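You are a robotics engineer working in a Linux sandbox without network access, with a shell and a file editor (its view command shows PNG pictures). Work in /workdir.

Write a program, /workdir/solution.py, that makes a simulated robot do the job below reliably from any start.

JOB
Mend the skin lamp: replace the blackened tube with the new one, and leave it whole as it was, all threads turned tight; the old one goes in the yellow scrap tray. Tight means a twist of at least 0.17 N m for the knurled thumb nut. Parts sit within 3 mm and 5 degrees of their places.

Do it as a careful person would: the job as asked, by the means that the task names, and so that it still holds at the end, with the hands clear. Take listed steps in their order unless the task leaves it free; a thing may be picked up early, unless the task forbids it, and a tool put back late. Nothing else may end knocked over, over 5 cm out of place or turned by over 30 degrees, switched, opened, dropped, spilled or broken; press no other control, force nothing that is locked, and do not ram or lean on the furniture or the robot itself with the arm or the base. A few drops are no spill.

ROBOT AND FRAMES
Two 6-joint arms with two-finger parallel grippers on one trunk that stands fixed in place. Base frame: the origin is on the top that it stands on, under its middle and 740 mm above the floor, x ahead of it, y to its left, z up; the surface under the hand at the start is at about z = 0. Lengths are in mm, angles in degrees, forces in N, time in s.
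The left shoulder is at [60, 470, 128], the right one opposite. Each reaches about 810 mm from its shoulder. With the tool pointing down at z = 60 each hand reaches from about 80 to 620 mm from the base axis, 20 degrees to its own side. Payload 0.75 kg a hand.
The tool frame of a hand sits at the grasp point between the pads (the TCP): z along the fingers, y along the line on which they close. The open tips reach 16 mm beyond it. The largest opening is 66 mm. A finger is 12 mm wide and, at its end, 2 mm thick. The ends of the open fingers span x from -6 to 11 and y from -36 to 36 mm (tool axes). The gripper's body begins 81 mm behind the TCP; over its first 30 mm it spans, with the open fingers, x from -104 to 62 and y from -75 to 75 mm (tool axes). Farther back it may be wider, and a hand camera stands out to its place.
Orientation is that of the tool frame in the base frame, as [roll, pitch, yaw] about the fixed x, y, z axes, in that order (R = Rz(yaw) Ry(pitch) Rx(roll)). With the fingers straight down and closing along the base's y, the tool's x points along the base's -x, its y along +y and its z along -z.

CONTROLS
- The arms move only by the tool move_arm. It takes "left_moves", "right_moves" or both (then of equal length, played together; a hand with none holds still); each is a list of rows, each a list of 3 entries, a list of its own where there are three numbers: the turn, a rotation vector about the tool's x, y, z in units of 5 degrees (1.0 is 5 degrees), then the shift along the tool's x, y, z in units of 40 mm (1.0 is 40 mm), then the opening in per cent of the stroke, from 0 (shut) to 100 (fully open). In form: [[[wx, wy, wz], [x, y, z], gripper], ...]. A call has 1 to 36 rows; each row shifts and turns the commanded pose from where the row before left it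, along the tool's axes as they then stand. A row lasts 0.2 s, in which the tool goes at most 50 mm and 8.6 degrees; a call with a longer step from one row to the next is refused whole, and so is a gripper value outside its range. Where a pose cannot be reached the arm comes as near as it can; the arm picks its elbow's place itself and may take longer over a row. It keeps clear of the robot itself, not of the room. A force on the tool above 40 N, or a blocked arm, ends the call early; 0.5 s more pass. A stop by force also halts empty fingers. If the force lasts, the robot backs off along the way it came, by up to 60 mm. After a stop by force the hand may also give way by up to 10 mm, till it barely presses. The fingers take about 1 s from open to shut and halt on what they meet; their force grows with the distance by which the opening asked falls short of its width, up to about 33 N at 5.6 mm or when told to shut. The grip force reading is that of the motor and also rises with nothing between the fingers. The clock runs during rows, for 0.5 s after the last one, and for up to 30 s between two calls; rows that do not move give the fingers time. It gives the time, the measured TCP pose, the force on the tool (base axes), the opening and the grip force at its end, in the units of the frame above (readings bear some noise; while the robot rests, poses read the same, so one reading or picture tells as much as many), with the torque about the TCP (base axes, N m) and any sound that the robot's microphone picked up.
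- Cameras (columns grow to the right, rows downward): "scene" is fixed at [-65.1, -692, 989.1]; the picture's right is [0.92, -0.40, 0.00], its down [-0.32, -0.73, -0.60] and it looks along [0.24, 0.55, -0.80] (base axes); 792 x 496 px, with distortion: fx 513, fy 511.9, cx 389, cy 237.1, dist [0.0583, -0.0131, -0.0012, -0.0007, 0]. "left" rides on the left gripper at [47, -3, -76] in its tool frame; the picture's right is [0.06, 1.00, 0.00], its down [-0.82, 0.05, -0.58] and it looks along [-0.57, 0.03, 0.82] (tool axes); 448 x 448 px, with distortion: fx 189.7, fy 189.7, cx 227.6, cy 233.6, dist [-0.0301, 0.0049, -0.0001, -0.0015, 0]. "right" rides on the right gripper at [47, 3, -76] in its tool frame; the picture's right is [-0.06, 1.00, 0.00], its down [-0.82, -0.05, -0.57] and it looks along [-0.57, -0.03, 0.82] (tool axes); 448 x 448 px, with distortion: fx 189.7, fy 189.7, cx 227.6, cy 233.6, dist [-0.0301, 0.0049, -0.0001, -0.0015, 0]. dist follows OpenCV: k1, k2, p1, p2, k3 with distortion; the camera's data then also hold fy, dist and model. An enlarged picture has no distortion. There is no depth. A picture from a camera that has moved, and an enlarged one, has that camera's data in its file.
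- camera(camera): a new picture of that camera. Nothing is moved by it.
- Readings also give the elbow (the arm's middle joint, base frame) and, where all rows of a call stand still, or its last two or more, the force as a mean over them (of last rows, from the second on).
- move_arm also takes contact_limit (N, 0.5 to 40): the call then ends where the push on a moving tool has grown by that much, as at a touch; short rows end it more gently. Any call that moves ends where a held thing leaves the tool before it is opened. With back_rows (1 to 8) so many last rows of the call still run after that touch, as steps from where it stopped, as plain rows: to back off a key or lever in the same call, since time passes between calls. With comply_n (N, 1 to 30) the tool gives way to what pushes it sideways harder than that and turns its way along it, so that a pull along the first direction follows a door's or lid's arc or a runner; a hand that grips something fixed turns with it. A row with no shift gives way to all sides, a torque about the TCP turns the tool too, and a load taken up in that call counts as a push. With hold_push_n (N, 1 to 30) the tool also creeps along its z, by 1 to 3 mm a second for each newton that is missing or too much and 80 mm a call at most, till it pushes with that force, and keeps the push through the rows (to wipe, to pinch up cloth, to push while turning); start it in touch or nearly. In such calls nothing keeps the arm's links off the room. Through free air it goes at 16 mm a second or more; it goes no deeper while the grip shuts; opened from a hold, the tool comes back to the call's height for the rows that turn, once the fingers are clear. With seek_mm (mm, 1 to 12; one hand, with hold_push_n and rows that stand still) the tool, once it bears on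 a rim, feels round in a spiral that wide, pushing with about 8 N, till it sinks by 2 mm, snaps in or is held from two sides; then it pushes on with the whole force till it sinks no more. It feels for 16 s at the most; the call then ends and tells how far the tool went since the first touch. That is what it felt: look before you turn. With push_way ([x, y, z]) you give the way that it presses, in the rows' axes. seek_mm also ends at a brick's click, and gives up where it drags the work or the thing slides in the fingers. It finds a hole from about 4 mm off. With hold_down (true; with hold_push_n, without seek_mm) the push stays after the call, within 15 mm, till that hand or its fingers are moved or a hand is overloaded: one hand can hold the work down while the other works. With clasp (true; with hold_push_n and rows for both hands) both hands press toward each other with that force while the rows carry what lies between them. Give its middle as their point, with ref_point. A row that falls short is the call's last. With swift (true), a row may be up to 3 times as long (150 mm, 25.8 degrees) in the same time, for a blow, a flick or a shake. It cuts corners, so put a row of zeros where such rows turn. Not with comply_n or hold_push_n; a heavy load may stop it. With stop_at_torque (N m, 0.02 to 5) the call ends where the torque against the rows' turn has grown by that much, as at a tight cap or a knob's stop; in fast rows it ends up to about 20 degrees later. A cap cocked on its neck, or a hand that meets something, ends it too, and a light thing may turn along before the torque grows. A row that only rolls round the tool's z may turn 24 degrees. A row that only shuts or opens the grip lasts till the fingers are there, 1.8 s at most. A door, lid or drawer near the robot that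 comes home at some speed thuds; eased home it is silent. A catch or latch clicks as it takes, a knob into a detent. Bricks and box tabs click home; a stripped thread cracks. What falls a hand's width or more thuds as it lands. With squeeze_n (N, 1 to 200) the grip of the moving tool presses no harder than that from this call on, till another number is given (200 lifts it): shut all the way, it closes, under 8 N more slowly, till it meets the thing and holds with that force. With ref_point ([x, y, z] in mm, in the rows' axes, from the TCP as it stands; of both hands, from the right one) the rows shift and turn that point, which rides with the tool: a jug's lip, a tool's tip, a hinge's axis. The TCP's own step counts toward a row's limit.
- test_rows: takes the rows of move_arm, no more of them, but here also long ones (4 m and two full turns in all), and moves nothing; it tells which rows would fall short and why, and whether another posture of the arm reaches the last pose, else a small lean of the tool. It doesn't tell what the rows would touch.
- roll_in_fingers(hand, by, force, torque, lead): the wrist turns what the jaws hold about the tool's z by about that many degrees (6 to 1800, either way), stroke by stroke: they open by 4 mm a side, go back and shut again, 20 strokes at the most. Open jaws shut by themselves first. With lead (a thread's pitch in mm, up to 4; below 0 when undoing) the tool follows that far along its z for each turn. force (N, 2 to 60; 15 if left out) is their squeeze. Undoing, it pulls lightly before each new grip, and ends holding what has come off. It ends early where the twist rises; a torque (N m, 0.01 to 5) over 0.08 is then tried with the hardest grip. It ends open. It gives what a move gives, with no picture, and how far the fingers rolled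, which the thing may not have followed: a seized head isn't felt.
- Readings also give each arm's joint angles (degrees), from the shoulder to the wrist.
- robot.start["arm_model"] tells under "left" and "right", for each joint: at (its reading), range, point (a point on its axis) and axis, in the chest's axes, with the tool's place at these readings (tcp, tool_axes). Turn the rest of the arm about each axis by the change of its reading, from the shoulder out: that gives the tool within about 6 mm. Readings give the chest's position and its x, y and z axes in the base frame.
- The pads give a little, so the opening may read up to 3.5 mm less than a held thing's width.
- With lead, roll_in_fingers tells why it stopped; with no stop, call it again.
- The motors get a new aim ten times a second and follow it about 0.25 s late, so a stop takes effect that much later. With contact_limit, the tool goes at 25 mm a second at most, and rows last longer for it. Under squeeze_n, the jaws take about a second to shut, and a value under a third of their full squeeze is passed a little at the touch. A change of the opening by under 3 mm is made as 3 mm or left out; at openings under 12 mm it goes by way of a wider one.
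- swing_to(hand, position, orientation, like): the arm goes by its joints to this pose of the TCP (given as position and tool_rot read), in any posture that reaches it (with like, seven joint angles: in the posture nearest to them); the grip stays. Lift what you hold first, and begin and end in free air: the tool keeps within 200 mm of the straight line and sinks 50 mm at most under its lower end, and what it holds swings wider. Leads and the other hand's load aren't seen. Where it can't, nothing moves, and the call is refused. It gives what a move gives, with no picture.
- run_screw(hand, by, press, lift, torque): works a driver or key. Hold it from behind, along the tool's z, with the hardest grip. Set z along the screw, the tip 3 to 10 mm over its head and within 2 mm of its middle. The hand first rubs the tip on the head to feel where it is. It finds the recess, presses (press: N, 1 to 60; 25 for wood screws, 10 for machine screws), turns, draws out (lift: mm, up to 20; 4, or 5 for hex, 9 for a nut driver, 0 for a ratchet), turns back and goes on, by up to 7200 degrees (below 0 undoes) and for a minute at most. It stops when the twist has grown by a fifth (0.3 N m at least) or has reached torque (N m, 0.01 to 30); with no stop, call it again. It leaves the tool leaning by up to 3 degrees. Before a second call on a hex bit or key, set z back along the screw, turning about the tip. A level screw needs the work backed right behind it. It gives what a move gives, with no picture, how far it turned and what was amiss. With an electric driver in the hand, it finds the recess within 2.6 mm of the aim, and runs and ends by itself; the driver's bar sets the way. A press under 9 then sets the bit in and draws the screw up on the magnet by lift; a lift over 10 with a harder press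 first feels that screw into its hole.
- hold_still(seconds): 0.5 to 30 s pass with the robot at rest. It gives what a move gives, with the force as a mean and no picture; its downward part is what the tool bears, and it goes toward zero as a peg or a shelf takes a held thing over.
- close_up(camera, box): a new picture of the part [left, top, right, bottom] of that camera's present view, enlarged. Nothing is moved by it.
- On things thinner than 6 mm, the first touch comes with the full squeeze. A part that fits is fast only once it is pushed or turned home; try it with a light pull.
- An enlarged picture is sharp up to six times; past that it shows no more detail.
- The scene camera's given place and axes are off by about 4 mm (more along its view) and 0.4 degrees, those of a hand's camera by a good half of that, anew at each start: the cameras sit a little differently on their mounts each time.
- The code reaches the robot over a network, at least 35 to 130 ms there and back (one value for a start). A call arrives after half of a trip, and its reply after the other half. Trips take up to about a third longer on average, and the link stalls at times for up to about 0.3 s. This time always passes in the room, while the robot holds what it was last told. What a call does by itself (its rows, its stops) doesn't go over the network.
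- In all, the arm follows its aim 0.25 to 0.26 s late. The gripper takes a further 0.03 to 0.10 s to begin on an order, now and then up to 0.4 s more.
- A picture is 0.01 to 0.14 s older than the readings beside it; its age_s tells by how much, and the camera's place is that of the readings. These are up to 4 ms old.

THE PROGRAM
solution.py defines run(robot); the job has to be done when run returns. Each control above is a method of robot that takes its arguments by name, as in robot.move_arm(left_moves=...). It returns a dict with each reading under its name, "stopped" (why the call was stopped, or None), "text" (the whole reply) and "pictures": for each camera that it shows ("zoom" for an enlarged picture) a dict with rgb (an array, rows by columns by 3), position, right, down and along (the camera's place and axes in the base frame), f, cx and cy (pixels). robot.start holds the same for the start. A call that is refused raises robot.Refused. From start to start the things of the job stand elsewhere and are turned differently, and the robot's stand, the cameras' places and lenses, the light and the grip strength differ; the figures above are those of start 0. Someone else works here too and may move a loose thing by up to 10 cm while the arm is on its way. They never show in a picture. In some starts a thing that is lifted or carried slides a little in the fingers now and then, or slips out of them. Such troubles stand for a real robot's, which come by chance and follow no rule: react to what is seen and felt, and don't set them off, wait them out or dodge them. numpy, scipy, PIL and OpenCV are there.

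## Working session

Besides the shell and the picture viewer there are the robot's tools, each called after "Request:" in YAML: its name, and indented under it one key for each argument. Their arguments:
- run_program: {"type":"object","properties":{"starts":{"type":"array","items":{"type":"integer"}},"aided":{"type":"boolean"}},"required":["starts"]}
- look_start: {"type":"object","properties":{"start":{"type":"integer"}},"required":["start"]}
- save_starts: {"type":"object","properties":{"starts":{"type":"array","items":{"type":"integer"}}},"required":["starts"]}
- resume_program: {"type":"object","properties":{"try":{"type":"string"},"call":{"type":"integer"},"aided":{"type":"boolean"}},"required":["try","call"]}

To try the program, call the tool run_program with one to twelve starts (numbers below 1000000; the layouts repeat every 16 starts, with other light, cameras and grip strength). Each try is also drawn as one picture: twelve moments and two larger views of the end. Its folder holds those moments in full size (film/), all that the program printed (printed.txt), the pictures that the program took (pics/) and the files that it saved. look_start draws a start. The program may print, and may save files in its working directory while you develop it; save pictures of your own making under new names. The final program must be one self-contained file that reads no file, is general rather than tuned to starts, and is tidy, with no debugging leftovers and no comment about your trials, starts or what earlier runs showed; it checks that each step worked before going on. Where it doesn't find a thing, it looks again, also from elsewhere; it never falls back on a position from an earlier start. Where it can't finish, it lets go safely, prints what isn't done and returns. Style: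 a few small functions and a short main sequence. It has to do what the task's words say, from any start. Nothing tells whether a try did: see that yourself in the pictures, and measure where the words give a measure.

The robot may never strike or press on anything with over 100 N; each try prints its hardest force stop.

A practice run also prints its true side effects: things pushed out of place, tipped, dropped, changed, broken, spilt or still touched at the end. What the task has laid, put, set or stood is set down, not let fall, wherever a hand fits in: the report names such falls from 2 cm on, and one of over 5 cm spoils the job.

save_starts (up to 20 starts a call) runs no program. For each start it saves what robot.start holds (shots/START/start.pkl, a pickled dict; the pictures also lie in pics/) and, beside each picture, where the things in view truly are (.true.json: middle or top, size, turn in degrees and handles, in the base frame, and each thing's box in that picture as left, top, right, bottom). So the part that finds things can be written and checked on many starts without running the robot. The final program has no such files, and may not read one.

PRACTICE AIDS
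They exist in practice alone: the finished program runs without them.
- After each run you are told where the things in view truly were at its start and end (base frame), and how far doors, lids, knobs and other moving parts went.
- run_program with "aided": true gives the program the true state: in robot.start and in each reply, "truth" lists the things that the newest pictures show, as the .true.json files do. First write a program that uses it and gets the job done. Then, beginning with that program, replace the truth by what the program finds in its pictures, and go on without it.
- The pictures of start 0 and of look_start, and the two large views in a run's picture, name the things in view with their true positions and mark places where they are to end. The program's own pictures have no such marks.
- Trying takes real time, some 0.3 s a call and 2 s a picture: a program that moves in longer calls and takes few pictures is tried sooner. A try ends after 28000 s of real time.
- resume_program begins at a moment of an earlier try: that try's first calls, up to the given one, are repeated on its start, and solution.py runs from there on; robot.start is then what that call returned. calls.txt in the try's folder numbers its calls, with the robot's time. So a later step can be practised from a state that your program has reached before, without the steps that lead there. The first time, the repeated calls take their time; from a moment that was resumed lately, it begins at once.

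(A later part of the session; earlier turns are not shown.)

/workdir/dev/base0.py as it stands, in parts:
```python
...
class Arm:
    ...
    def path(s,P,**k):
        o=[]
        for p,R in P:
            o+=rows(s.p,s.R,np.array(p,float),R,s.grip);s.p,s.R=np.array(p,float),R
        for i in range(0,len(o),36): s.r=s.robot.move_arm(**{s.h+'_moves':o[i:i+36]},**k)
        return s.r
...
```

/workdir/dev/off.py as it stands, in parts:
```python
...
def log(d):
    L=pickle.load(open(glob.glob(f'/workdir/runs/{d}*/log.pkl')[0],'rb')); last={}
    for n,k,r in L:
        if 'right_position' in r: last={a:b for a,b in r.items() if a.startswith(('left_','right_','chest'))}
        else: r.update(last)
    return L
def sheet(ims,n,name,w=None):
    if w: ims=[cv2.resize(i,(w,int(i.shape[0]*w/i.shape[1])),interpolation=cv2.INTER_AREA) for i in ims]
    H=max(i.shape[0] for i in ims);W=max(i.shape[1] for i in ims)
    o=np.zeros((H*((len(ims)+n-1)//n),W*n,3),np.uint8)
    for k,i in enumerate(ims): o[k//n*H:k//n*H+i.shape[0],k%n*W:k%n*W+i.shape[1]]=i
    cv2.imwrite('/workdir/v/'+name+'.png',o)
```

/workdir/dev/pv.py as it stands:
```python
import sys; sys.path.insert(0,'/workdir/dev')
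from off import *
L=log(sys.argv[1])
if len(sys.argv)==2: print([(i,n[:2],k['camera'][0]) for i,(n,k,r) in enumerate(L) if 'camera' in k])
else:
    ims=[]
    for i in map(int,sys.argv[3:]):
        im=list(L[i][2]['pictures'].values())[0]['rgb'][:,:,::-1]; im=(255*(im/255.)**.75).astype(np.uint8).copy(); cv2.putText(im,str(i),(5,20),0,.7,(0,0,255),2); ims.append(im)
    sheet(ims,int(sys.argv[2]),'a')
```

Request:
run_program:
  starts: [16,17,18,21,22,23,24,25,27,28,30,31]
  aided: true

```text
start 16: the program ran to its end; ended at 22 s after 21 calls; force stops 0; side effects: none; picture: runs/016_start16/film.png
truly, at the start (base frame, mm): lamp front cover middle [134.0, -130.0, 43.0], turned -90.0 degrees; white tube middle [84.0, -130.0, 30.0], turned -90.0 degrees; new tube middle [300.0, -514.0, 10.0], turned 135.0 degrees; knurled thumb nut middle [134.0, -43.0, 53.0], turned -90.0 degrees; knurled thumb nut middle [134.0, -217.0, 53.0], turned -90.0 degrees; blackened tube middle [184.0, -130.0, 30.0], turned -90.0 degrees; yellow scrap tray top [254.0, 160.0, 4.0], turned -90.0 degrees; lens tissue box middle [559.0, 420.0, 25.0], turned -79.0 degrees; tube packing rest middle [246.0, -483.0, 10.0], turned -77.0 degrees; leaflet middle [466.0, -169.0, 133.0], turned -83.0 degrees; skin lamp body middle [134.0, -198.0, 28.0], turned -90.0 degrees; drying beads tub middle [559.0, 800.0, 45.0], turned -102.0 degrees; yellow scrap tray middle [254.0, 160.0, 14.0], turned -90.0 degrees
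truly, at the end (base frame, mm): lamp front cover middle [134.0, -130.0, 43.0], turned -90.0 degrees; white tube middle [84.0, -130.0, 30.0], turned -90.0 degrees; new tube middle [300.0, -514.0, 10.0], turned 135.0 degrees; knurled thumb nut middle [134.0, -43.0, 53.0], turned -90.0 degrees; knurled thumb nut middle [134.0, -217.0, 53.0], turned -90.0 degrees; blackened tube middle [184.0, -130.0, 30.0], turned -90.0 degrees; yellow scrap tray top [254.0, 160.0, 4.0], turned -90.0 degrees; tube packing rest middle [246.0, -483.0, 10.0], turned -77.0 degrees; lens tissue box middle [559.0, 420.0, 25.0], turned -79.0 degrees; leaflet middle [466.0, -169.0, 133.0], turned -83.0 degrees; skin lamp body middle [134.0, -198.0, 28.0], turned -90.0 degrees; yellow scrap tray middle [254.0, 160.0, 14.0], turned -90.0 degrees; drying beads tub middle [559.0, 800.0, 45.0], turned -102.0 degrees
calib [ 0.46  1.44  0.42  0.04  0.07 -0.17] 102 1.0
calib [ 0.94  1.15 -4.9   0.07  0.12  0.03] 102 1.0
  loc right [ 1.42  3.4  -1.02  0.7  -2.14 -0.46] 353 0.7
  loc right [ 1.47  3.6  -1.45  0.74 -2.14 -0.49] 358 0.71
  loc right [ 1.31  2.99 -1.38  0.5  -2.16 -0.15] 312 0.66
#17 nut 14.5 [ 131.7 -216.4   99.9] F [-0.7, 1.4, 4.9] M [-0.26, 0.04, 0.03] w 66.0 0.0  []
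#21 tube 21.9 [ 305.8 -516.1   74.3] F [-0.4, 1.0, 4.8] M [0.04, 0.23, 0.02] w 66.0 0.1  []

start 17: the program ran to its end; ended at 21 s after 21 calls; force stops 0; side effects: none; picture: runs/016_start17/film.png
truly, at the start (base frame, mm): lamp front cover middle [134.0, -130.0, 43.0], turned -90.0 degrees; white tube middle [84.0, -130.0, 30.0], turned -90.0 degrees; new tube middle [304.0, -340.0, 8.0], turned -91.0 degrees; knurled thumb nut middle [134.0, -43.0, 53.0], turned -90.0 degrees; knurled thumb nut middle [134.0, -217.0, 53.0], turned -90.0 degrees; blackened tube middle [184.0, -130.0, 30.0], turned -90.0 degrees; yellow scrap tray top [254.0, 160.0, 4.0], turned -90.0 degrees; tube packing rest middle [254.0, -470.0, 10.0], turned -90.0 degrees; lens tissue box middle [559.0, 420.0, 25.0], turned -79.0 degrees; leaflet middle [442.0, -153.0, 133.0], turned -86.0 degrees; skin lamp body middle [134.0, -198.0, 28.0], turned -90.0 degrees; yellow scrap tray middle [254.0, 160.0, 14.0], turned -90.0 degrees; drying beads tub middle [559.0, 800.0, 45.0], turned -102.0 degrees
truly, at the end (base frame, mm): lamp front cover middle [134.0, -130.0, 43.0], turned -90.0 degrees; white tube middle [84.0, -130.0, 30.0], turned -90.0 degrees; new tube middle [304.0, -340.0, 8.0], turned -91.0 degrees; knurled thumb nut middle [134.0, -43.0, 53.0], turned -90.0 degrees; knurled thumb nut middle [134.0, -217.0, 53.0], turned -90.0 degrees; blackened tube middle [184.0, -130.0, 30.0], turned -90.0 degrees; yellow scrap tray top [254.0, 160.0, 4.0], turned -90.0 degrees; tube packing rest middle [254.0, -470.0, 10.0], turned -90.0 degrees; leaflet middle [442.0, -153.0, 133.0], turned -86.0 degrees; skin lamp body middle [134.0, -198.0, 28.0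], turned -90.0 degrees; lens tissue box middle [559.0, 420.0, 25.0], turned -79.0 degrees; yellow scrap tray middle [254.0, 160.0, 14.0], turned -90.0 degrees; drying beads tub middle [559.0, 800.0, 45.0], turned -102.0 degrees
calib [-1.94  0.45  3.82  0.01  0.09 -0.09] 95 0.9313725490196079
calib [-2.2  -0.33 -0.31  0.07  0.07  0.05] 102 1.0
  loc right [-3.73  9.8  -0.82  2.4  -3.86  0.11] 359 0.7
  loc right [-3.62  9.76 -1.08  2.42 -3.81  0.11] 359 0.7
  loc right [-2.43  8.16 -1.68  1.91 -4.13  0.65] 317 0.66
#17 nut 15.0 [ 131.5 -218.1   99. ] F [0.7, 0.2, 4.9] M [-0.34, 0.03, 0.05] w 65.9 0.1  []
#21 tube 20.6 [ 306.4 -337.2   75.1] F [0.2, 1.1, 4.5] M [-0.2, 0.25, 0.02] w 65.9 0.1  []

start 18: the program ran to its end; ended at 21 s after 21 calls; force stops 0; side effects: none; picture: runs/016_start18/film.png
truly, at the start (base frame, mm): lamp front cover middle [134.0, -130.0, 43.0], turned -90.0 degrees; white tube middle [84.0, -130.0, 30.0], turned -90.0 degrees; new tube middle [313.0, -467.0, 11.0], turned 177.0 degrees; knurled thumb nut middle [134.0, -43.0, 53.0], turned -90.0 degrees; knurled thumb nut middle [134.0, -217.0, 53.0], turned -90.0 degrees; blackened tube middle [184.0, -130.0, 30.0], turned -90.0 degrees; yellow scrap tray top [254.0, 160.0, 4.0], turned -90.0 degrees; leaflet middle [463.0, -195.0, 133.0], turned -78.0 degrees; lens tissue box middle [559.0, 420.0, 25.0], turned -79.0 degrees; tube packing rest middle [269.0, -473.0, 10.0], turned -99.0 degrees; skin lamp body middle [134.0, -198.0, 28.0], turned -90.0 degrees; yellow scrap tray middle [254.0, 160.0, 14.0], turned -90.0 degrees; drying beads tub middle [559.0, 800.0, 45.0], turned -102.0 degrees
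truly, at the end (base frame, mm): lamp front cover middle [134.0, -130.0, 43.0], turned -90.0 degrees; white tube middle [84.0, -130.0, 30.0], turned -90.0 degrees; new tube middle [313.0, -467.0, 11.0], turned 177.0 degrees; knurled thumb nut middle [134.0, -43.0, 53.0], turned -90.0 degrees; knurled thumb nut middle [134.0, -217.0, 53.0], turned -90.0 degrees; blackened tube middle [184.0, -130.0, 30.0], turned -90.0 degrees; yellow scrap tray top [254.0, 160.0, 4.0], turned -90.0 degrees; tube packing rest middle [269.0, -473.0, 10.0], turned -99.0 degrees; lens tissue box middle [559.0, 420.0, 25.0], turned -79.0 degrees; leaflet middle [463.0, -195.0, 133.0], turned -78.0 degrees; skin lamp body middle [134.0, -198.0, 28.0], turned -90.0 degrees; yellow scrap tray middle [254.0, 160.0, 14.0], turned -90.0 degrees; drying beads tub middle [559.0, 800.0, 45.0], turned -102.0 degrees
calib [-0.    1.85  2.24 -0.01  0.1  -0.13] 101 0.9901960784313726
calib [-3.26  2.03  1.18  0.16  0.06  0.02] 100 0.9900990099009901
  loc right [ 1.12  0.1  -2.08 -0.13 -1.03  3.7 ] 359 0.7
  loc right [ 1.18  0.35 -2.42 -0.07 -1.05  3.73] 360 0.7
  loc right [ 1.04 -0.18 -1.44 -0.13 -1.23  3.84] 315 0.66
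#17 nut 15.2 [ 131.7 -216.6  100.5] F [0.0, 0.6, 4.9] M [-0.33, -0.04, 0.01] w 66.0 0.1  []
#21 tube 21.2 [ 318.8 -467.9   74.7] F [0.8, 1.1, 4.5] M [-0.09, 0.28, 0.06] w 66.0 0.1  []

start 21: the program ran to its end; ended at 20 s after 21 calls; force stops 0; side effects: none; picture: runs/016_start21/film.png
truly, at the start (base frame, mm): lamp front cover middle [134.0, -130.0, 43.0], turned -90.0 degrees; white tube middle [84.0, -130.0, 30.0], turned -90.0 degrees; new tube middle [265.0, -341.0, 8.0], turned 86.0 degrees; knurled thumb nut middle [134.0, -43.0, 53.0], turned -90.0 degrees; knurled thumb nut middle [134.0, -217.0, 53.0], turned -90.0 degrees; blackened tube middle [184.0, -130.0, 30.0], turned -90.0 degrees; yellow scrap tray top [254.0, 160.0, 4.0], turned -90.0 degrees; lens tissue box middle [559.0, 420.0, 25.0], turned -79.0 degrees; leaflet middle [452.0, -223.0, 133.0], turned -102.0 degrees; tube packing rest middle [219.0, -477.0, 10.0], turned -98.0 degrees; yellow scrap tray middle [254.0, 160.0, 14.0], turned -90.0 degrees; drying beads tub middle [559.0, 800.0, 45.0], turned -102.0 degrees; skin lamp body middle [134.0, -197.0, 28.0], turned -90.0 degrees
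truly, at the end (base frame, mm): lamp front cover middle [134.0, -130.0, 43.0], turned -90.0 degrees; white tube middle [84.0, -130.0, 30.0], turned -90.0 degrees; new tube middle [265.0, -341.0, 8.0], turned 86.0 degrees; knurled thumb nut middle [134.0, -43.0, 53.0], turned -90.0 degrees; knurled thumb nut middle [134.0, -217.0, 53.0], turned -90.0 degrees; blackened tube middle [184.0, -130.0, 30.0], turned -90.0 degrees; yellow scrap tray top [254.0, 160.0, 4.0], turned -90.0 degrees; tube packing rest middle [219.0, -477.0, 10.0], turned -98.0 degrees; leaflet middle [452.0, -223.0, 133.0], turned -102.0 degrees; skin lamp body middle [134.0, -197.0, 28.0], turned -90.0 degrees; lens tissue box middle [559.0, 420.0, 25.0], turned -79.0 degrees; yellow scrap tray middle [254.0, 160.0, 14.0], turned -90.0 degrees; drying beads tub middle [559.0, 800.0, 45.0], turned -102.0 degrees
calib [ 1.86  1.69 -0.29  0.03  0.08 -0.12] 101 0.9901960784313726
calib [ 2.01 -0.12 -3.6  -0.17  0.05  0.17] 88 0.8627450980392157
  loc right [-0.8   2.96 -1.57  0.49 -0.93  1.65] 351 0.68
  loc right [-0.87  3.25 -2.7   0.5  -0.96  1.65] 362 0.71
  loc right [-1.47  2.65 -1.47  0.58 -1.14  1.77] 324 0.69
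#17 nut 14.9 [ 131.2 -218.6  100.5] F [-1.1, 1.0, 4.2] M [-0.25, 0.01, 0.04] w 65.9 0.1  []
#21 tube 20.1 [ 269.8 -339.8   74.8] F [2.4, 2.1, 2.6] M [-0.19, 0.18, 0.05] w 65.9 0.1  []

start 22: the program ran to its end; ended at 22 s after 21 calls; force stops 0; side effects: none; picture: runs/016_start22/film.png
truly, at the start (base frame, mm): lamp front cover middle [134.0, -130.0, 43.0], turned -90.0 degrees; white tube middle [84.0, -130.0, 30.0], turned -90.0 degrees; new tube middle [337.0, -359.0, 11.0], turned -17.0 degrees; knurled thumb nut middle [134.0, -43.0, 53.0], turned -90.0 degrees; knurled thumb nut middle [134.0, -217.0, 53.0], turned -90.0 degrees; blackened tube middle [184.0, -130.0, 30.0], turned -90.0 degrees; yellow scrap tray top [254.0, 160.0, 4.0], turned -90.0 degrees; tube packing rest middle [372.0, -406.0, 10.0], turned -124.0 degrees; lens tissue box middle [559.0, 420.0, 25.0], turned -79.0 degrees; skin lamp body middle [134.0, -197.0, 28.0], turned -90.0 degrees; drying beads tub middle [559.0, 800.0, 45.0], turned -102.0 degrees; yellow scrap tray middle [254.0, 160.0, 14.0], turned -90.0 degrees; leaflet middle [480.0, -68.0, 133.0], turned -101.0 degrees
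truly, at the end (base frame, mm): lamp front cover middle [134.0, -130.0, 43.0], turned -90.0 degrees; white tube middle [84.0, -130.0, 30.0], turned -90.0 degrees; new tube middle [337.0, -359.0, 11.0], turned -17.0 degrees; knurled thumb nut middle [134.0, -43.0, 53.0], turned -90.0 degrees; knurled thumb nut middle [134.0, -217.0, 53.0], turned -90.0 degrees; blackened tube middle [184.0, -130.0, 30.0], turned -90.0 degrees; yellow scrap tray top [254.0, 160.0, 4.0], turned -90.0 degrees; tube packing rest middle [372.0, -406.0, 10.0], turned -124.0 degrees; skin lamp body middle [134.0, -197.0, 28.0], turned -90.0 degrees; lens tissue box middle [559.0, 420.0, 25.0], turned -79.0 degrees; leaflet middle [480.0, -68.0, 133.0], turned -101.0 degrees; yellow scrap tray middle [254.0, 160.0, 14.0], turned -90.0 degrees; drying beads tub middle [559.0, 800.0, 45.0], turned -102.0 degrees
calib [ 0.09  0.69  0.24 -0.18  0.12  0.08] 99 0.9705882352941176
calib [ 3.48  0.99 -3.2  -0.01  0.07  0.13] 100 0.9803921568627451
  loc right [-0.69  2.4   0.04  0.75 -0.77 -0.89] 354 0.7
  loc right [-0.95  2.77 -1.04  0.83 -0.82 -0.89] 355 0.7
  loc right [-1.3   2.06 -0.74  0.69 -1.   -0.87] 320 0.68
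#17 nut 15.2 [ 131.7 -215.6  101.8] F [-0.8, 1.0, 5.0] M [-0.33, 0.01, 0.04] w 66.0 0.0  []
#21 tube 21.6 [ 343.2 -355.7   75.3] F [0.6, 1.2, 4.7] M [-0.23, 0.28, 0.06] w 66.0 0.1  []

start 23: the program ran to its end; ended at 20 s after 21 calls; force stops 0; side effects: none; picture: runs/016_start23/film.png
truly, at the start (base frame, mm): lamp front cover middle [134.0, -130.0, 43.0], turned -90.0 degrees; white tube middle [84.0, -130.0, 30.0], turned -90.0 degrees; new tube middle [298.0, -407.0, 12.0], turned -154.0 degrees; knurled thumb nut middle [134.0, -43.0, 53.0], turned -90.0 degrees; knurled thumb nut middle [134.0, -217.0, 53.0], turned -90.0 degrees; blackened tube middle [184.0, -130.0, 30.0], turned -90.0 degrees; yellow scrap tray top [254.0, 160.0, 4.0], turned -90.0 degrees; lens tissue box middle [559.0, 420.0, 25.0], turned -79.0 degrees; tube packing rest middle [315.0, -374.0, 10.0], turned -93.0 degrees; yellow scrap tray middle [254.0, 160.0, 14.0], turned -90.0 degrees; drying beads tub middle [559.0, 800.0, 45.0], turned -102.0 degrees; skin lamp body middle [134.0, -198.0, 28.0], turned -90.0 degrees; leaflet middle [494.0, -112.0, 133.0], turned -81.0 degrees
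truly, at the end (base frame, mm): lamp front cover middle [134.0, -130.0, 43.0], turned -90.0 degrees; white tube middle [84.0, -130.0, 30.0], turned -90.0 degrees; new tube middle [298.0, -407.0, 12.0], turned -154.0 degrees; knurled thumb nut middle [134.0, -43.0, 53.0], turned -90.0 degrees; knurled thumb nut middle [134.0, -217.0, 53.0], turned -90.0 degrees; blackened tube middle [184.0, -130.0, 30.0], turned -90.0 degrees; yellow scrap tray top [254.0, 160.0, 4.0], turned -90.0 degrees; tube packing rest middle [315.0, -374.0, 10.0], turned -93.0 degrees; skin lamp body middle [134.0, -198.0, 28.0], turned -90.0 degrees; lens tissue box middle [559.0, 420.0, 25.0], turned -79.0 degrees; leaflet middle [494.0, -112.0, 133.0], turned -81.0 degrees; yellow scrap tray middle [254.0, 160.0, 14.0], turned -90.0 degrees; drying beads tub middle [559.0, 800.0, 45.0], turned -102.0 degrees
calib [ 0.39  3.1  -2.12  0.04  0.07 -0.15] 100 0.9803921568627451
calib [ 1.13  3.29 -2.54  0.1   0.09 -0.03] 99 0.9705882352941176
  loc right [ 9.04 -6.43 -4.11 -2.5  -1.85  3.15] 355 0.7
  loc right [ 9.05 -6.36 -4.28 -2.48 -1.85  3.12] 360 0.71
  loc right [ 8.45 -7.78 -3.8  -2.47 -1.84  3.62] 331 0.7
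#17 nut 14.5 [ 132.6 -215.9   98.8] F [0.2, 1.8, 4.2] M [-0.29, -0.02, 0.06] w 66.0 0.1  []
#21 tube 20.0 [ 302.  -406.1   75.2] F [0.1, 0.6, 3.9] M [-0.12, 0.24, 0.07] w 66.0 0.1  []

start 24: the program ran to its end; ended at 21 s after 21 calls; force stops 0; side effects: none; picture: runs/016_start24/film.png
truly, at the start (base frame, mm): lamp front cover middle [134.0, -130.0, 43.0], turned -90.0 degrees; white tube middle [84.0, -130.0, 30.0], turned -90.0 degrees; new tube middle [350.0, -358.0, 10.0], turned 24.0 degrees; knurled thumb nut middle [134.0, -43.0, 53.0], turned -90.0 degrees; knurled thumb nut middle [134.0, -217.0, 53.0], turned -90.0 degrees; blackened tube middle [184.0, -130.0, 30.0], turned -90.0 degrees; yellow scrap tray top [254.0, 160.0, 4.0], turned -90.0 degrees; tube packing rest middle [266.0, -400.0, 10.0], turned -79.0 degrees; lens tissue box middle [559.0, 420.0, 25.0], turned -79.0 degrees; skin lamp body middle [134.0, -198.0, 28.0], turned -90.0 degrees; leaflet middle [495.0, -86.0, 133.0], turned -89.0 degrees; yellow scrap tray middle [254.0, 160.0, 14.0], turned -90.0 degrees; drying beads tub middle [559.0, 800.0, 45.0], turned -102.0 degrees
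truly, at the end (base frame, mm): lamp front cover middle [134.0, -130.0, 43.0], turned -90.0 degrees; white tube middle [84.0, -130.0, 30.0], turned -90.0 degrees; new tube middle [350.0, -358.0, 10.0], turned 24.0 degrees; knurled thumb nut middle [134.0, -43.0, 53.0], turned -90.0 degrees; knurled thumb nut middle [134.0, -217.0, 53.0], turned -90.0 degrees; blackened tube middle [184.0, -130.0, 30.0], turned -90.0 degrees; yellow scrap tray top [254.0, 160.0, 4.0], turned -90.0 degrees; tube packing rest middle [266.0, -400.0, 10.0], turned -79.0 degrees; skin lamp body middle [134.0, -198.0, 28.0], turned -90.0 degrees; leaflet middle [495.0, -86.0, 133.0], turned -89.0 degrees; lens tissue box middle [559.0, 420.0, 25.0], turned -79.0 degrees; yellow scrap tray middle [254.0, 160.0, 14.0], turned -90.0 degrees; drying beads tub middle [559.0, 800.0, 45.0], turned -102.0 degrees
calib [-0.1   0.45 -1.24 -0.11  0.14 -0.02] 98 0.9607843137254902
calib [-2.01 -1.1   0.07  0.03  0.07  0.15] 102 1.0
  loc right [ 2.1  -6.57  0.05 -0.88  1.36 -0.14] 355 0.68
  loc right [ 1.85 -5.98 -1.26 -0.83  1.36 -0.12] 355 0.68
  loc right [ 1.46 -6.42 -1.01 -0.86  1.1  -0.4 ] 311 0.65
#17 nut 15.8 [ 131.5 -215.9   99.5] F [-1.2, 1.2, 3.9] M [-0.34, -0.06, -0.01] w 66.1 0.1  []
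#21 tube 21.2 [ 356.3 -355.8   78.2] F [0.9, 0.7, 4.8] M [-0.23, 0.24, 0.04] w 66.1 0.0  []

start 25: the program ran to its end; ended at 23 s after 21 calls; force stops 0; side effects: none; picture: runs/016_start25/film.png
truly, at the start (base frame, mm): lamp front cover middle [134.0, -130.0, 43.0], turned -90.0 degrees; white tube middle [84.0, -130.0, 30.0], turned -90.0 degrees; new tube middle [222.0, -646.0, 8.0], turned 46.0 degrees; knurled thumb nut middle [134.0, -43.0, 53.0], turned -90.0 degrees; knurled thumb nut middle [134.0, -217.0, 53.0], turned -90.0 degrees; blackened tube middle [184.0, -130.0, 30.0], turned -90.0 degrees; yellow scrap tray top [254.0, 160.0, 4.0], turned -90.0 degrees; lens tissue box middle [559.0, 420.0, 25.0], turned -79.0 degrees; leaflet middle [471.0, -217.0, 133.0], turned -81.0 degrees; tube packing rest middle [193.0, -511.0, 10.0], turned -110.0 degrees; yellow scrap tray middle [254.0, 160.0, 14.0], turned -90.0 degrees; drying beads tub middle [559.0, 800.0, 45.0], turned -102.0 degrees; skin lamp body middle [134.0, -198.0, 28.0], turned -90.0 degrees
truly, at the end (base frame, mm): lamp front cover middle [134.0, -130.0, 43.0], turned -90.0 degrees; white tube middle [84.0, -130.0, 30.0], turned -90.0 degrees; new tube middle [222.0, -646.0, 8.0], turned 46.0 degrees; knurled thumb nut middle [134.0, -43.0, 53.0], turned -90.0 degrees; knurled thumb nut middle [134.0, -217.0, 53.0], turned -90.0 degrees; blackened tube middle [184.0, -130.0, 30.0], turned -90.0 degrees; yellow scrap tray top [254.0, 160.0, 4.0], turned -90.0 degrees; tube packing rest middle [193.0, -511.0, 10.0], turned -110.0 degrees; lens tissue box middle [559.0, 420.0, 25.0], turned -79.0 degrees; yellow scrap tray middle [254.0,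 160.0, 14.0], turned -90.0 degrees; drying beads tub middle [559.0, 800.0, 45.0], turned -102.0 degrees
calib [ 2.22 -0.97 -1.13 -0.02  0.11 -0.13] 101 0.9901960784313726
calib [0.19 0.74 0.49 0.12 0.13 0.04] 96 0.9411764705882353
  loc right [-0.72 -2.53  2.15  0.24  1.63  0.71] 366 0.7
  loc right [-0.74 -2.44  1.54  0.15  1.63  0.68] 362 0.69
  loc right [-1.73 -2.13  1.65  0.25  1.32  0.43] 330 0.69
#17 nut 15.9 [ 132.6 -216.8  101.1] F [-0.3, 1.1, 4.9] M [-0.28, -0.05, 0.03] w 66.1 0.1  []
#21 tube 23.0 [ 224.4 -653.3   74.9] F [0.9, -0.7, 5.4] M [0.15, 0.24, 0.04] w 66.1 0.0  []

start 27: the program ran to its end; ended at 20 s after 21 calls; force stops 0; side effects: none; picture: runs/016_start27/film.png
truly, at the start (base frame, mm): lamp front cover middle [134.0, -130.0, 43.0], turned -90.0 degrees; white tube middle [84.0, -130.0, 30.0], turned -90.0 degrees; new tube middle [296.0, -394.0, 10.0], turned -90.0 degrees; knurled thumb nut middle [134.0, -43.0, 53.0], turned -90.0 degrees; knurled thumb nut middle [134.0, -217.0, 53.0], turned -90.0 degrees; blackened tube middle [184.0, -130.0, 30.0], turned -90.0 degrees; yellow scrap tray top [254.0, 160.0, 4.0], turned -90.0 degrees; lens tissue box middle [559.0, 420.0, 25.0], turned -79.0 degrees; tube packing rest middle [275.0, -460.0, 10.0], turned -67.0 degrees; yellow scrap tray middle [254.0, 160.0, 14.0], turned -90.0 degrees; leaflet middle [473.0, -198.0, 133.0], turned -97.0 degrees; drying beads tub middle [559.0, 800.0, 45.0], turned -102.0 degrees
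truly, at the end (base frame, mm): lamp front cover middle [134.0, -130.0, 43.0], turned -90.0 degrees; white tube middle [84.0, -130.0, 30.0], turned -90.0 degrees; new tube middle [296.0, -394.0, 10.0], turned -90.0 degrees; knurled thumb nut middle [134.0, -43.0, 53.0], turned -90.0 degrees; knurled thumb nut middle [134.0, -217.0, 53.0], turned -90.0 degrees; blackened tube middle [184.0, -130.0, 30.0], turned -90.0 degrees; tube packing rest middle [275.0, -460.0, 10.0], turned -67.0 degrees; leaflet middle [473.0, -198.0, 133.0], turned -97.0 degrees; skin lamp body middle [134.0, -198.0, 28.0], turned -90.0 degrees; lens tissue box middle [559.0, 420.0, 25.0], turned -79.0 degrees; yellow scrap tray middle [254.0, 160.0, 14.0], turned -90.0 degrees; drying beads tub middle [559.0, 800.0, 45.0], turned -102.0 degrees
calib [-0.77  2.79  0.01  0.04  0.02 -0.14] 101 0.9901960784313726
calib [0.17 2.45 0.12 0.02 0.08 0.15] 102 1.0
  loc right [-3.62  7.98 -0.68  2.25 -2.48  4.25] 360 0.7
  loc right [-4.03  7.84 -1.72  2.24 -2.55  4.2 ] 361 0.7
  loc right [-3.32  7.07 -1.83  2.23 -2.64  4.41] 317 0.67
#17 nut 14.6 [ 132.7 -218.4   99.8] F [0.4, 0.3, 5.6] M [-0.28, -0.01, 0.02] w 65.9 0.0  []
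#21 tube 20.4 [ 302.4 -394.6   73. ] F [0.3, -0.4, 4.2] M [-0.17, 0.24, 0.02] w 65.9 0.0  []

start 28: the program ran to its end; ended at 24 s after 21 calls; force stops 0; side effects: none; picture: runs/016_start28/film.png
truly, at the start (base frame, mm): lamp front cover middle [134.0, -130.0, 43.0], turned -90.0 degrees; white tube middle [84.0, -130.0, 30.0], turned -90.0 degrees; new tube middle [280.0, -277.0, 8.0], turned 133.0 degrees; knurled thumb nut middle [134.0, -43.0, 53.0], turned -90.0 degrees; knurled thumb nut middle [134.0, -217.0, 53.0], turned -90.0 degrees; blackened tube middle [184.0, -130.0, 30.0], turned -90.0 degrees; tube packing rest middle [254.0, -470.0, 10.0], turned -90.0 degrees; lens tissue box middle [559.0, 420.0, 25.0], turned -79.0 degrees; leaflet middle [497.0, -143.0, 133.0], turned -87.0 degrees; skin lamp body middle [134.0, -197.0, 28.0], turned -90.0 degrees; drying beads tub middle [559.0, 800.0, 45.0], turned -102.0 degrees; yellow scrap tray middle [254.0, 160.0, 14.0], turned -90.0 degrees
truly, at the end (base frame, mm): lamp front cover middle [134.0, -130.0, 43.0], turned -90.0 degrees; white tube middle [84.0, -130.0, 30.0], turned -90.0 degrees; new tube middle [280.0, -277.0, 8.0], turned 133.0 degrees; knurled thumb nut middle [134.0, -43.0, 53.0], turned -90.0 degrees; knurled thumb nut middle [134.0, -217.0, 53.0], turned -90.0 degrees; blackened tube middle [184.0, -130.0, 30.0], turned -90.0 degrees; yellow scrap tray top [254.0, 160.0, 4.0], turned -90.0 degrees; skin lamp body middle [134.0, -197.0, 28.0], turned -90.0 degrees; tube packing rest middle [254.0, -470.0, 10.0], turned -90.0 degrees; leaflet middle [497.0, -143.0, 133.0], turned -87.0 degrees; lens tissue box middle [559.0, 420.0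, 25.0], turned -79.0 degrees; yellow scrap tray middle [254.0, 160.0, 14.0], turned -90.0 degrees; drying beads tub middle [559.0, 800.0, 45.0], turned -102.0 degrees
calib [ 0.03 -1.12  3.51  0.06  0.03 -0.2 ] 101 0.9901960784313726
calib [ 0.96  1.57  0.14 -0.05  0.05  0.17] 101 0.9901960784313726
  loc right [ 0.34 -3.68 -4.03 -0.33  0.68  3.22] 365 0.7
  loc right [ 0.29 -3.65 -4.07 -0.34  0.66  3.21] 359 0.69
  loc right [ 0.04 -4.04 -3.4  -0.37  0.45  3.06] 333 0.71
#17 nut 15.8 [ 131.7 -215.3  100. ] F [-1.3, 1.2, 5.0] M [-0.25, 0.0, 0.01] w 65.9 0.1  []
#21 tube 23.4 [ 283.1 -272.1   73.5] F [-0.3, 1.2, 3.7] M [-0.25, 0.16, 0.05] w 65.9 0.0  []

start 30: the program ran to its end; ended at 21 s after 21 calls; force stops 0; side effects: none; picture: runs/016_start30/film.png
truly, at the start (base frame, mm): lamp front cover middle [134.0, -130.0, 43.0], turned -90.0 degrees; white tube middle [84.0, -130.0, 30.0], turned -90.0 degrees; new tube middle [333.0, -493.0, 8.0], turned 97.0 degrees; knurled thumb nut middle [134.0, -43.0, 53.0], turned -90.0 degrees; knurled thumb nut middle [134.0, -217.0, 53.0], turned -90.0 degrees; blackened tube middle [184.0, -130.0, 30.0], turned -90.0 degrees; yellow scrap tray top [254.0, 160.0, 4.0], turned -90.0 degrees; tube packing rest middle [254.0, -470.0, 10.0], turned -90.0 degrees; lens tissue box middle [559.0, 420.0, 25.0], turned -79.0 degrees; leaflet middle [449.0, -168.0, 133.0], turned -86.0 degrees; skin lamp body middle [134.0, -198.0, 28.0], turned -90.0 degrees; yellow scrap tray middle [254.0, 160.0, 14.0], turned -90.0 degrees
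truly, at the end (base frame, mm): lamp front cover middle [134.0, -130.0, 43.0], turned -90.0 degrees; white tube middle [84.0, -130.0, 30.0], turned -90.0 degrees; new tube middle [333.0, -493.0, 8.0], turned 97.0 degrees; knurled thumb nut middle [134.0, -43.0, 53.0], turned -90.0 degrees; knurled thumb nut middle [134.0, -217.0, 53.0], turned -90.0 degrees; blackened tube middle [184.0, -130.0, 30.0], turned -90.0 degrees; yellow scrap tray top [254.0, 160.0, 4.0], turned -90.0 degrees; tube packing rest middle [254.0, -470.0, 10.0], turned -90.0 degrees; lens tissue box middle [559.0, 420.0, 25.0], turned -79.0 degrees; leaflet middle [449.0, -168.0, 133.0], turned -86.0 degrees; skin lamp body middle [134.0, -198.0, 28.0], turned -90.0 degrees; yellow scrap tray middle [254.0, 160.0, 14.0], turned -90.0 degrees
calib [-0.4   0.43 -0.69 -0.05  0.04  0.01] 100 0.9803921568627451
calib [-0.38 -1.3   1.62  0.1   0.01 -0.02] 97 0.9509803921568627
  loc right [ 0.38  4.56  0.44  1.1  -2.27  5.04] 362 0.69
  loc right [ 0.14  4.6  -0.67  1.13 -2.34  4.99] 361 0.69
  loc right [-0.06  4.23 -0.2   1.19 -2.28  5.43] 341 0.72
#17 nut 15.0 [ 133.2 -215.7  100.3] F [0.3, 1.6, 5.0] M [-0.3, 0.04, 0.05] w 66.1 0.1  []
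#21 tube 21.3 [ 340.1 -492.9   73.4] F [1.8, -0.4, 5.1] M [-0.04, 0.27, 0.05] w 66.1 0.0  []

start 31: the program ran to its end; ended at 21 s after 21 calls; force stops 0; side effects: none; picture: runs/016_start31/film.png
truly, at the start (base frame, mm): lamp front cover middle [134.0, -130.0, 43.0], turned -90.0 degrees; white tube middle [84.0, -130.0, 30.0], turned -90.0 degrees; new tube middle [304.0, -391.0, 16.0], turned 78.0 degrees; knurled thumb nut middle [134.0, -43.0, 53.0], turned -90.0 degrees; knurled thumb nut middle [134.0, -217.0, 53.0], turned -90.0 degrees; blackened tube middle [184.0, -130.0, 30.0], turned -90.0 degrees; yellow scrap tray top [254.0, 160.0, 4.0], turned -90.0 degrees; tube packing rest middle [286.0, -497.0, 10.0], turned -97.0 degrees; lens tissue box middle [559.0, 420.0, 25.0], turned -79.0 degrees; leaflet middle [475.0, -283.0, 133.0], turned -94.0 degrees; skin lamp body middle [134.0, -197.0, 28.0], turned -90.0 degrees; yellow scrap tray middle [254.0, 160.0, 14.0], turned -90.0 degrees; drying beads tub middle [559.0, 800.0, 45.0], turned -102.0 degrees
truly, at the end (base frame, mm): lamp front cover middle [134.0, -130.0, 43.0], turned -90.0 degrees; white tube middle [84.0, -130.0, 30.0], turned -90.0 degrees; new tube middle [304.0, -391.0, 16.0], turned 78.0 degrees; knurled thumb nut middle [134.0, -43.0, 53.0], turned -90.0 degrees; knurled thumb nut middle [134.0, -217.0, 53.0], turned -90.0 degrees; blackened tube middle [184.0, -130.0, 30.0], turned -90.0 degrees; yellow scrap tray top [254.0, 160.0, 4.0], turned -90.0 degrees; tube packing rest middle [286.0, -497.0, 10.0], turned -97.0 degrees; leaflet middle [475.0, -283.0, 133.0], turned -94.0 degrees; skin lamp body middle [134.0, -197.0,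 28.0], turned -90.0 degrees; lens tissue box middle [559.0, 420.0, 25.0], turned -79.0 degrees; yellow scrap tray middle [254.0, 160.0, 14.0], turned -90.0 degrees; drying beads tub middle [559.0, 800.0, 45.0], turned -102.0 degrees
calib [-3.11  1.5   3.29 -0.    0.06 -0.24] 100 0.9803921568627451
calib [-1.89  0.16  0.26 -0.14  0.02  0.23] 100 0.9803921568627451
  loc right [ 7.37 -6.33 -1.1  -2.06  0.22 -1.21] 366 0.72
  loc right [ 7.24 -6.6  -1.52 -2.11  0.25 -1.22] 358 0.71
  loc right [ 6.25 -6.07 -0.97 -2.11  0.1  -1.05] 334 0.7
#17 nut 15.1 [ 131.9 -216.   100.4] F [-0.1, 1.2, 4.9] M [-0.3, -0.01, 0.02] w 66.0 0.1  []
#21 tube 20.9 [ 308.7 -388.7   74.6] F [0.7, 0.2, 3.5] M [-0.08, -0.02, 0.08] w 66.0 0.1  []
```

```bash
cd /workdir; python3 dev/pv.py 016_start16; python3 - <<'E'
import sys; sys.path.insert(0,'dev')
from off import *
ims=[];b=[]
for s in [16, 17, 18, 21, 22, 23, 24, 25, 27, 28, 30, 31]:
    L=log(f'016_start{s}')
    ims.append(L[8][2]['pictures']['right']['rgb'][:330,:,::-1]); b.append(L[21][2]['pictures']['right']['rgb'][:300,80:380,::-1])
sheet(ims,4,'a'); sheet(b,6,'b')
E
```

```text
[(3, 'cl', 'l'), (6, 'cl', 'r'), (8, 'ca', 'r'), (9, 'ca', 's'), (11, 'ca', 'r'), (13, 'ca', 'r'), (14, 'ca', 'r'), (16, 'ca', 'r'), (17, 'cl', 'r'), (19, 'ca', 'r'), (21, 'ca', 'r')]
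```

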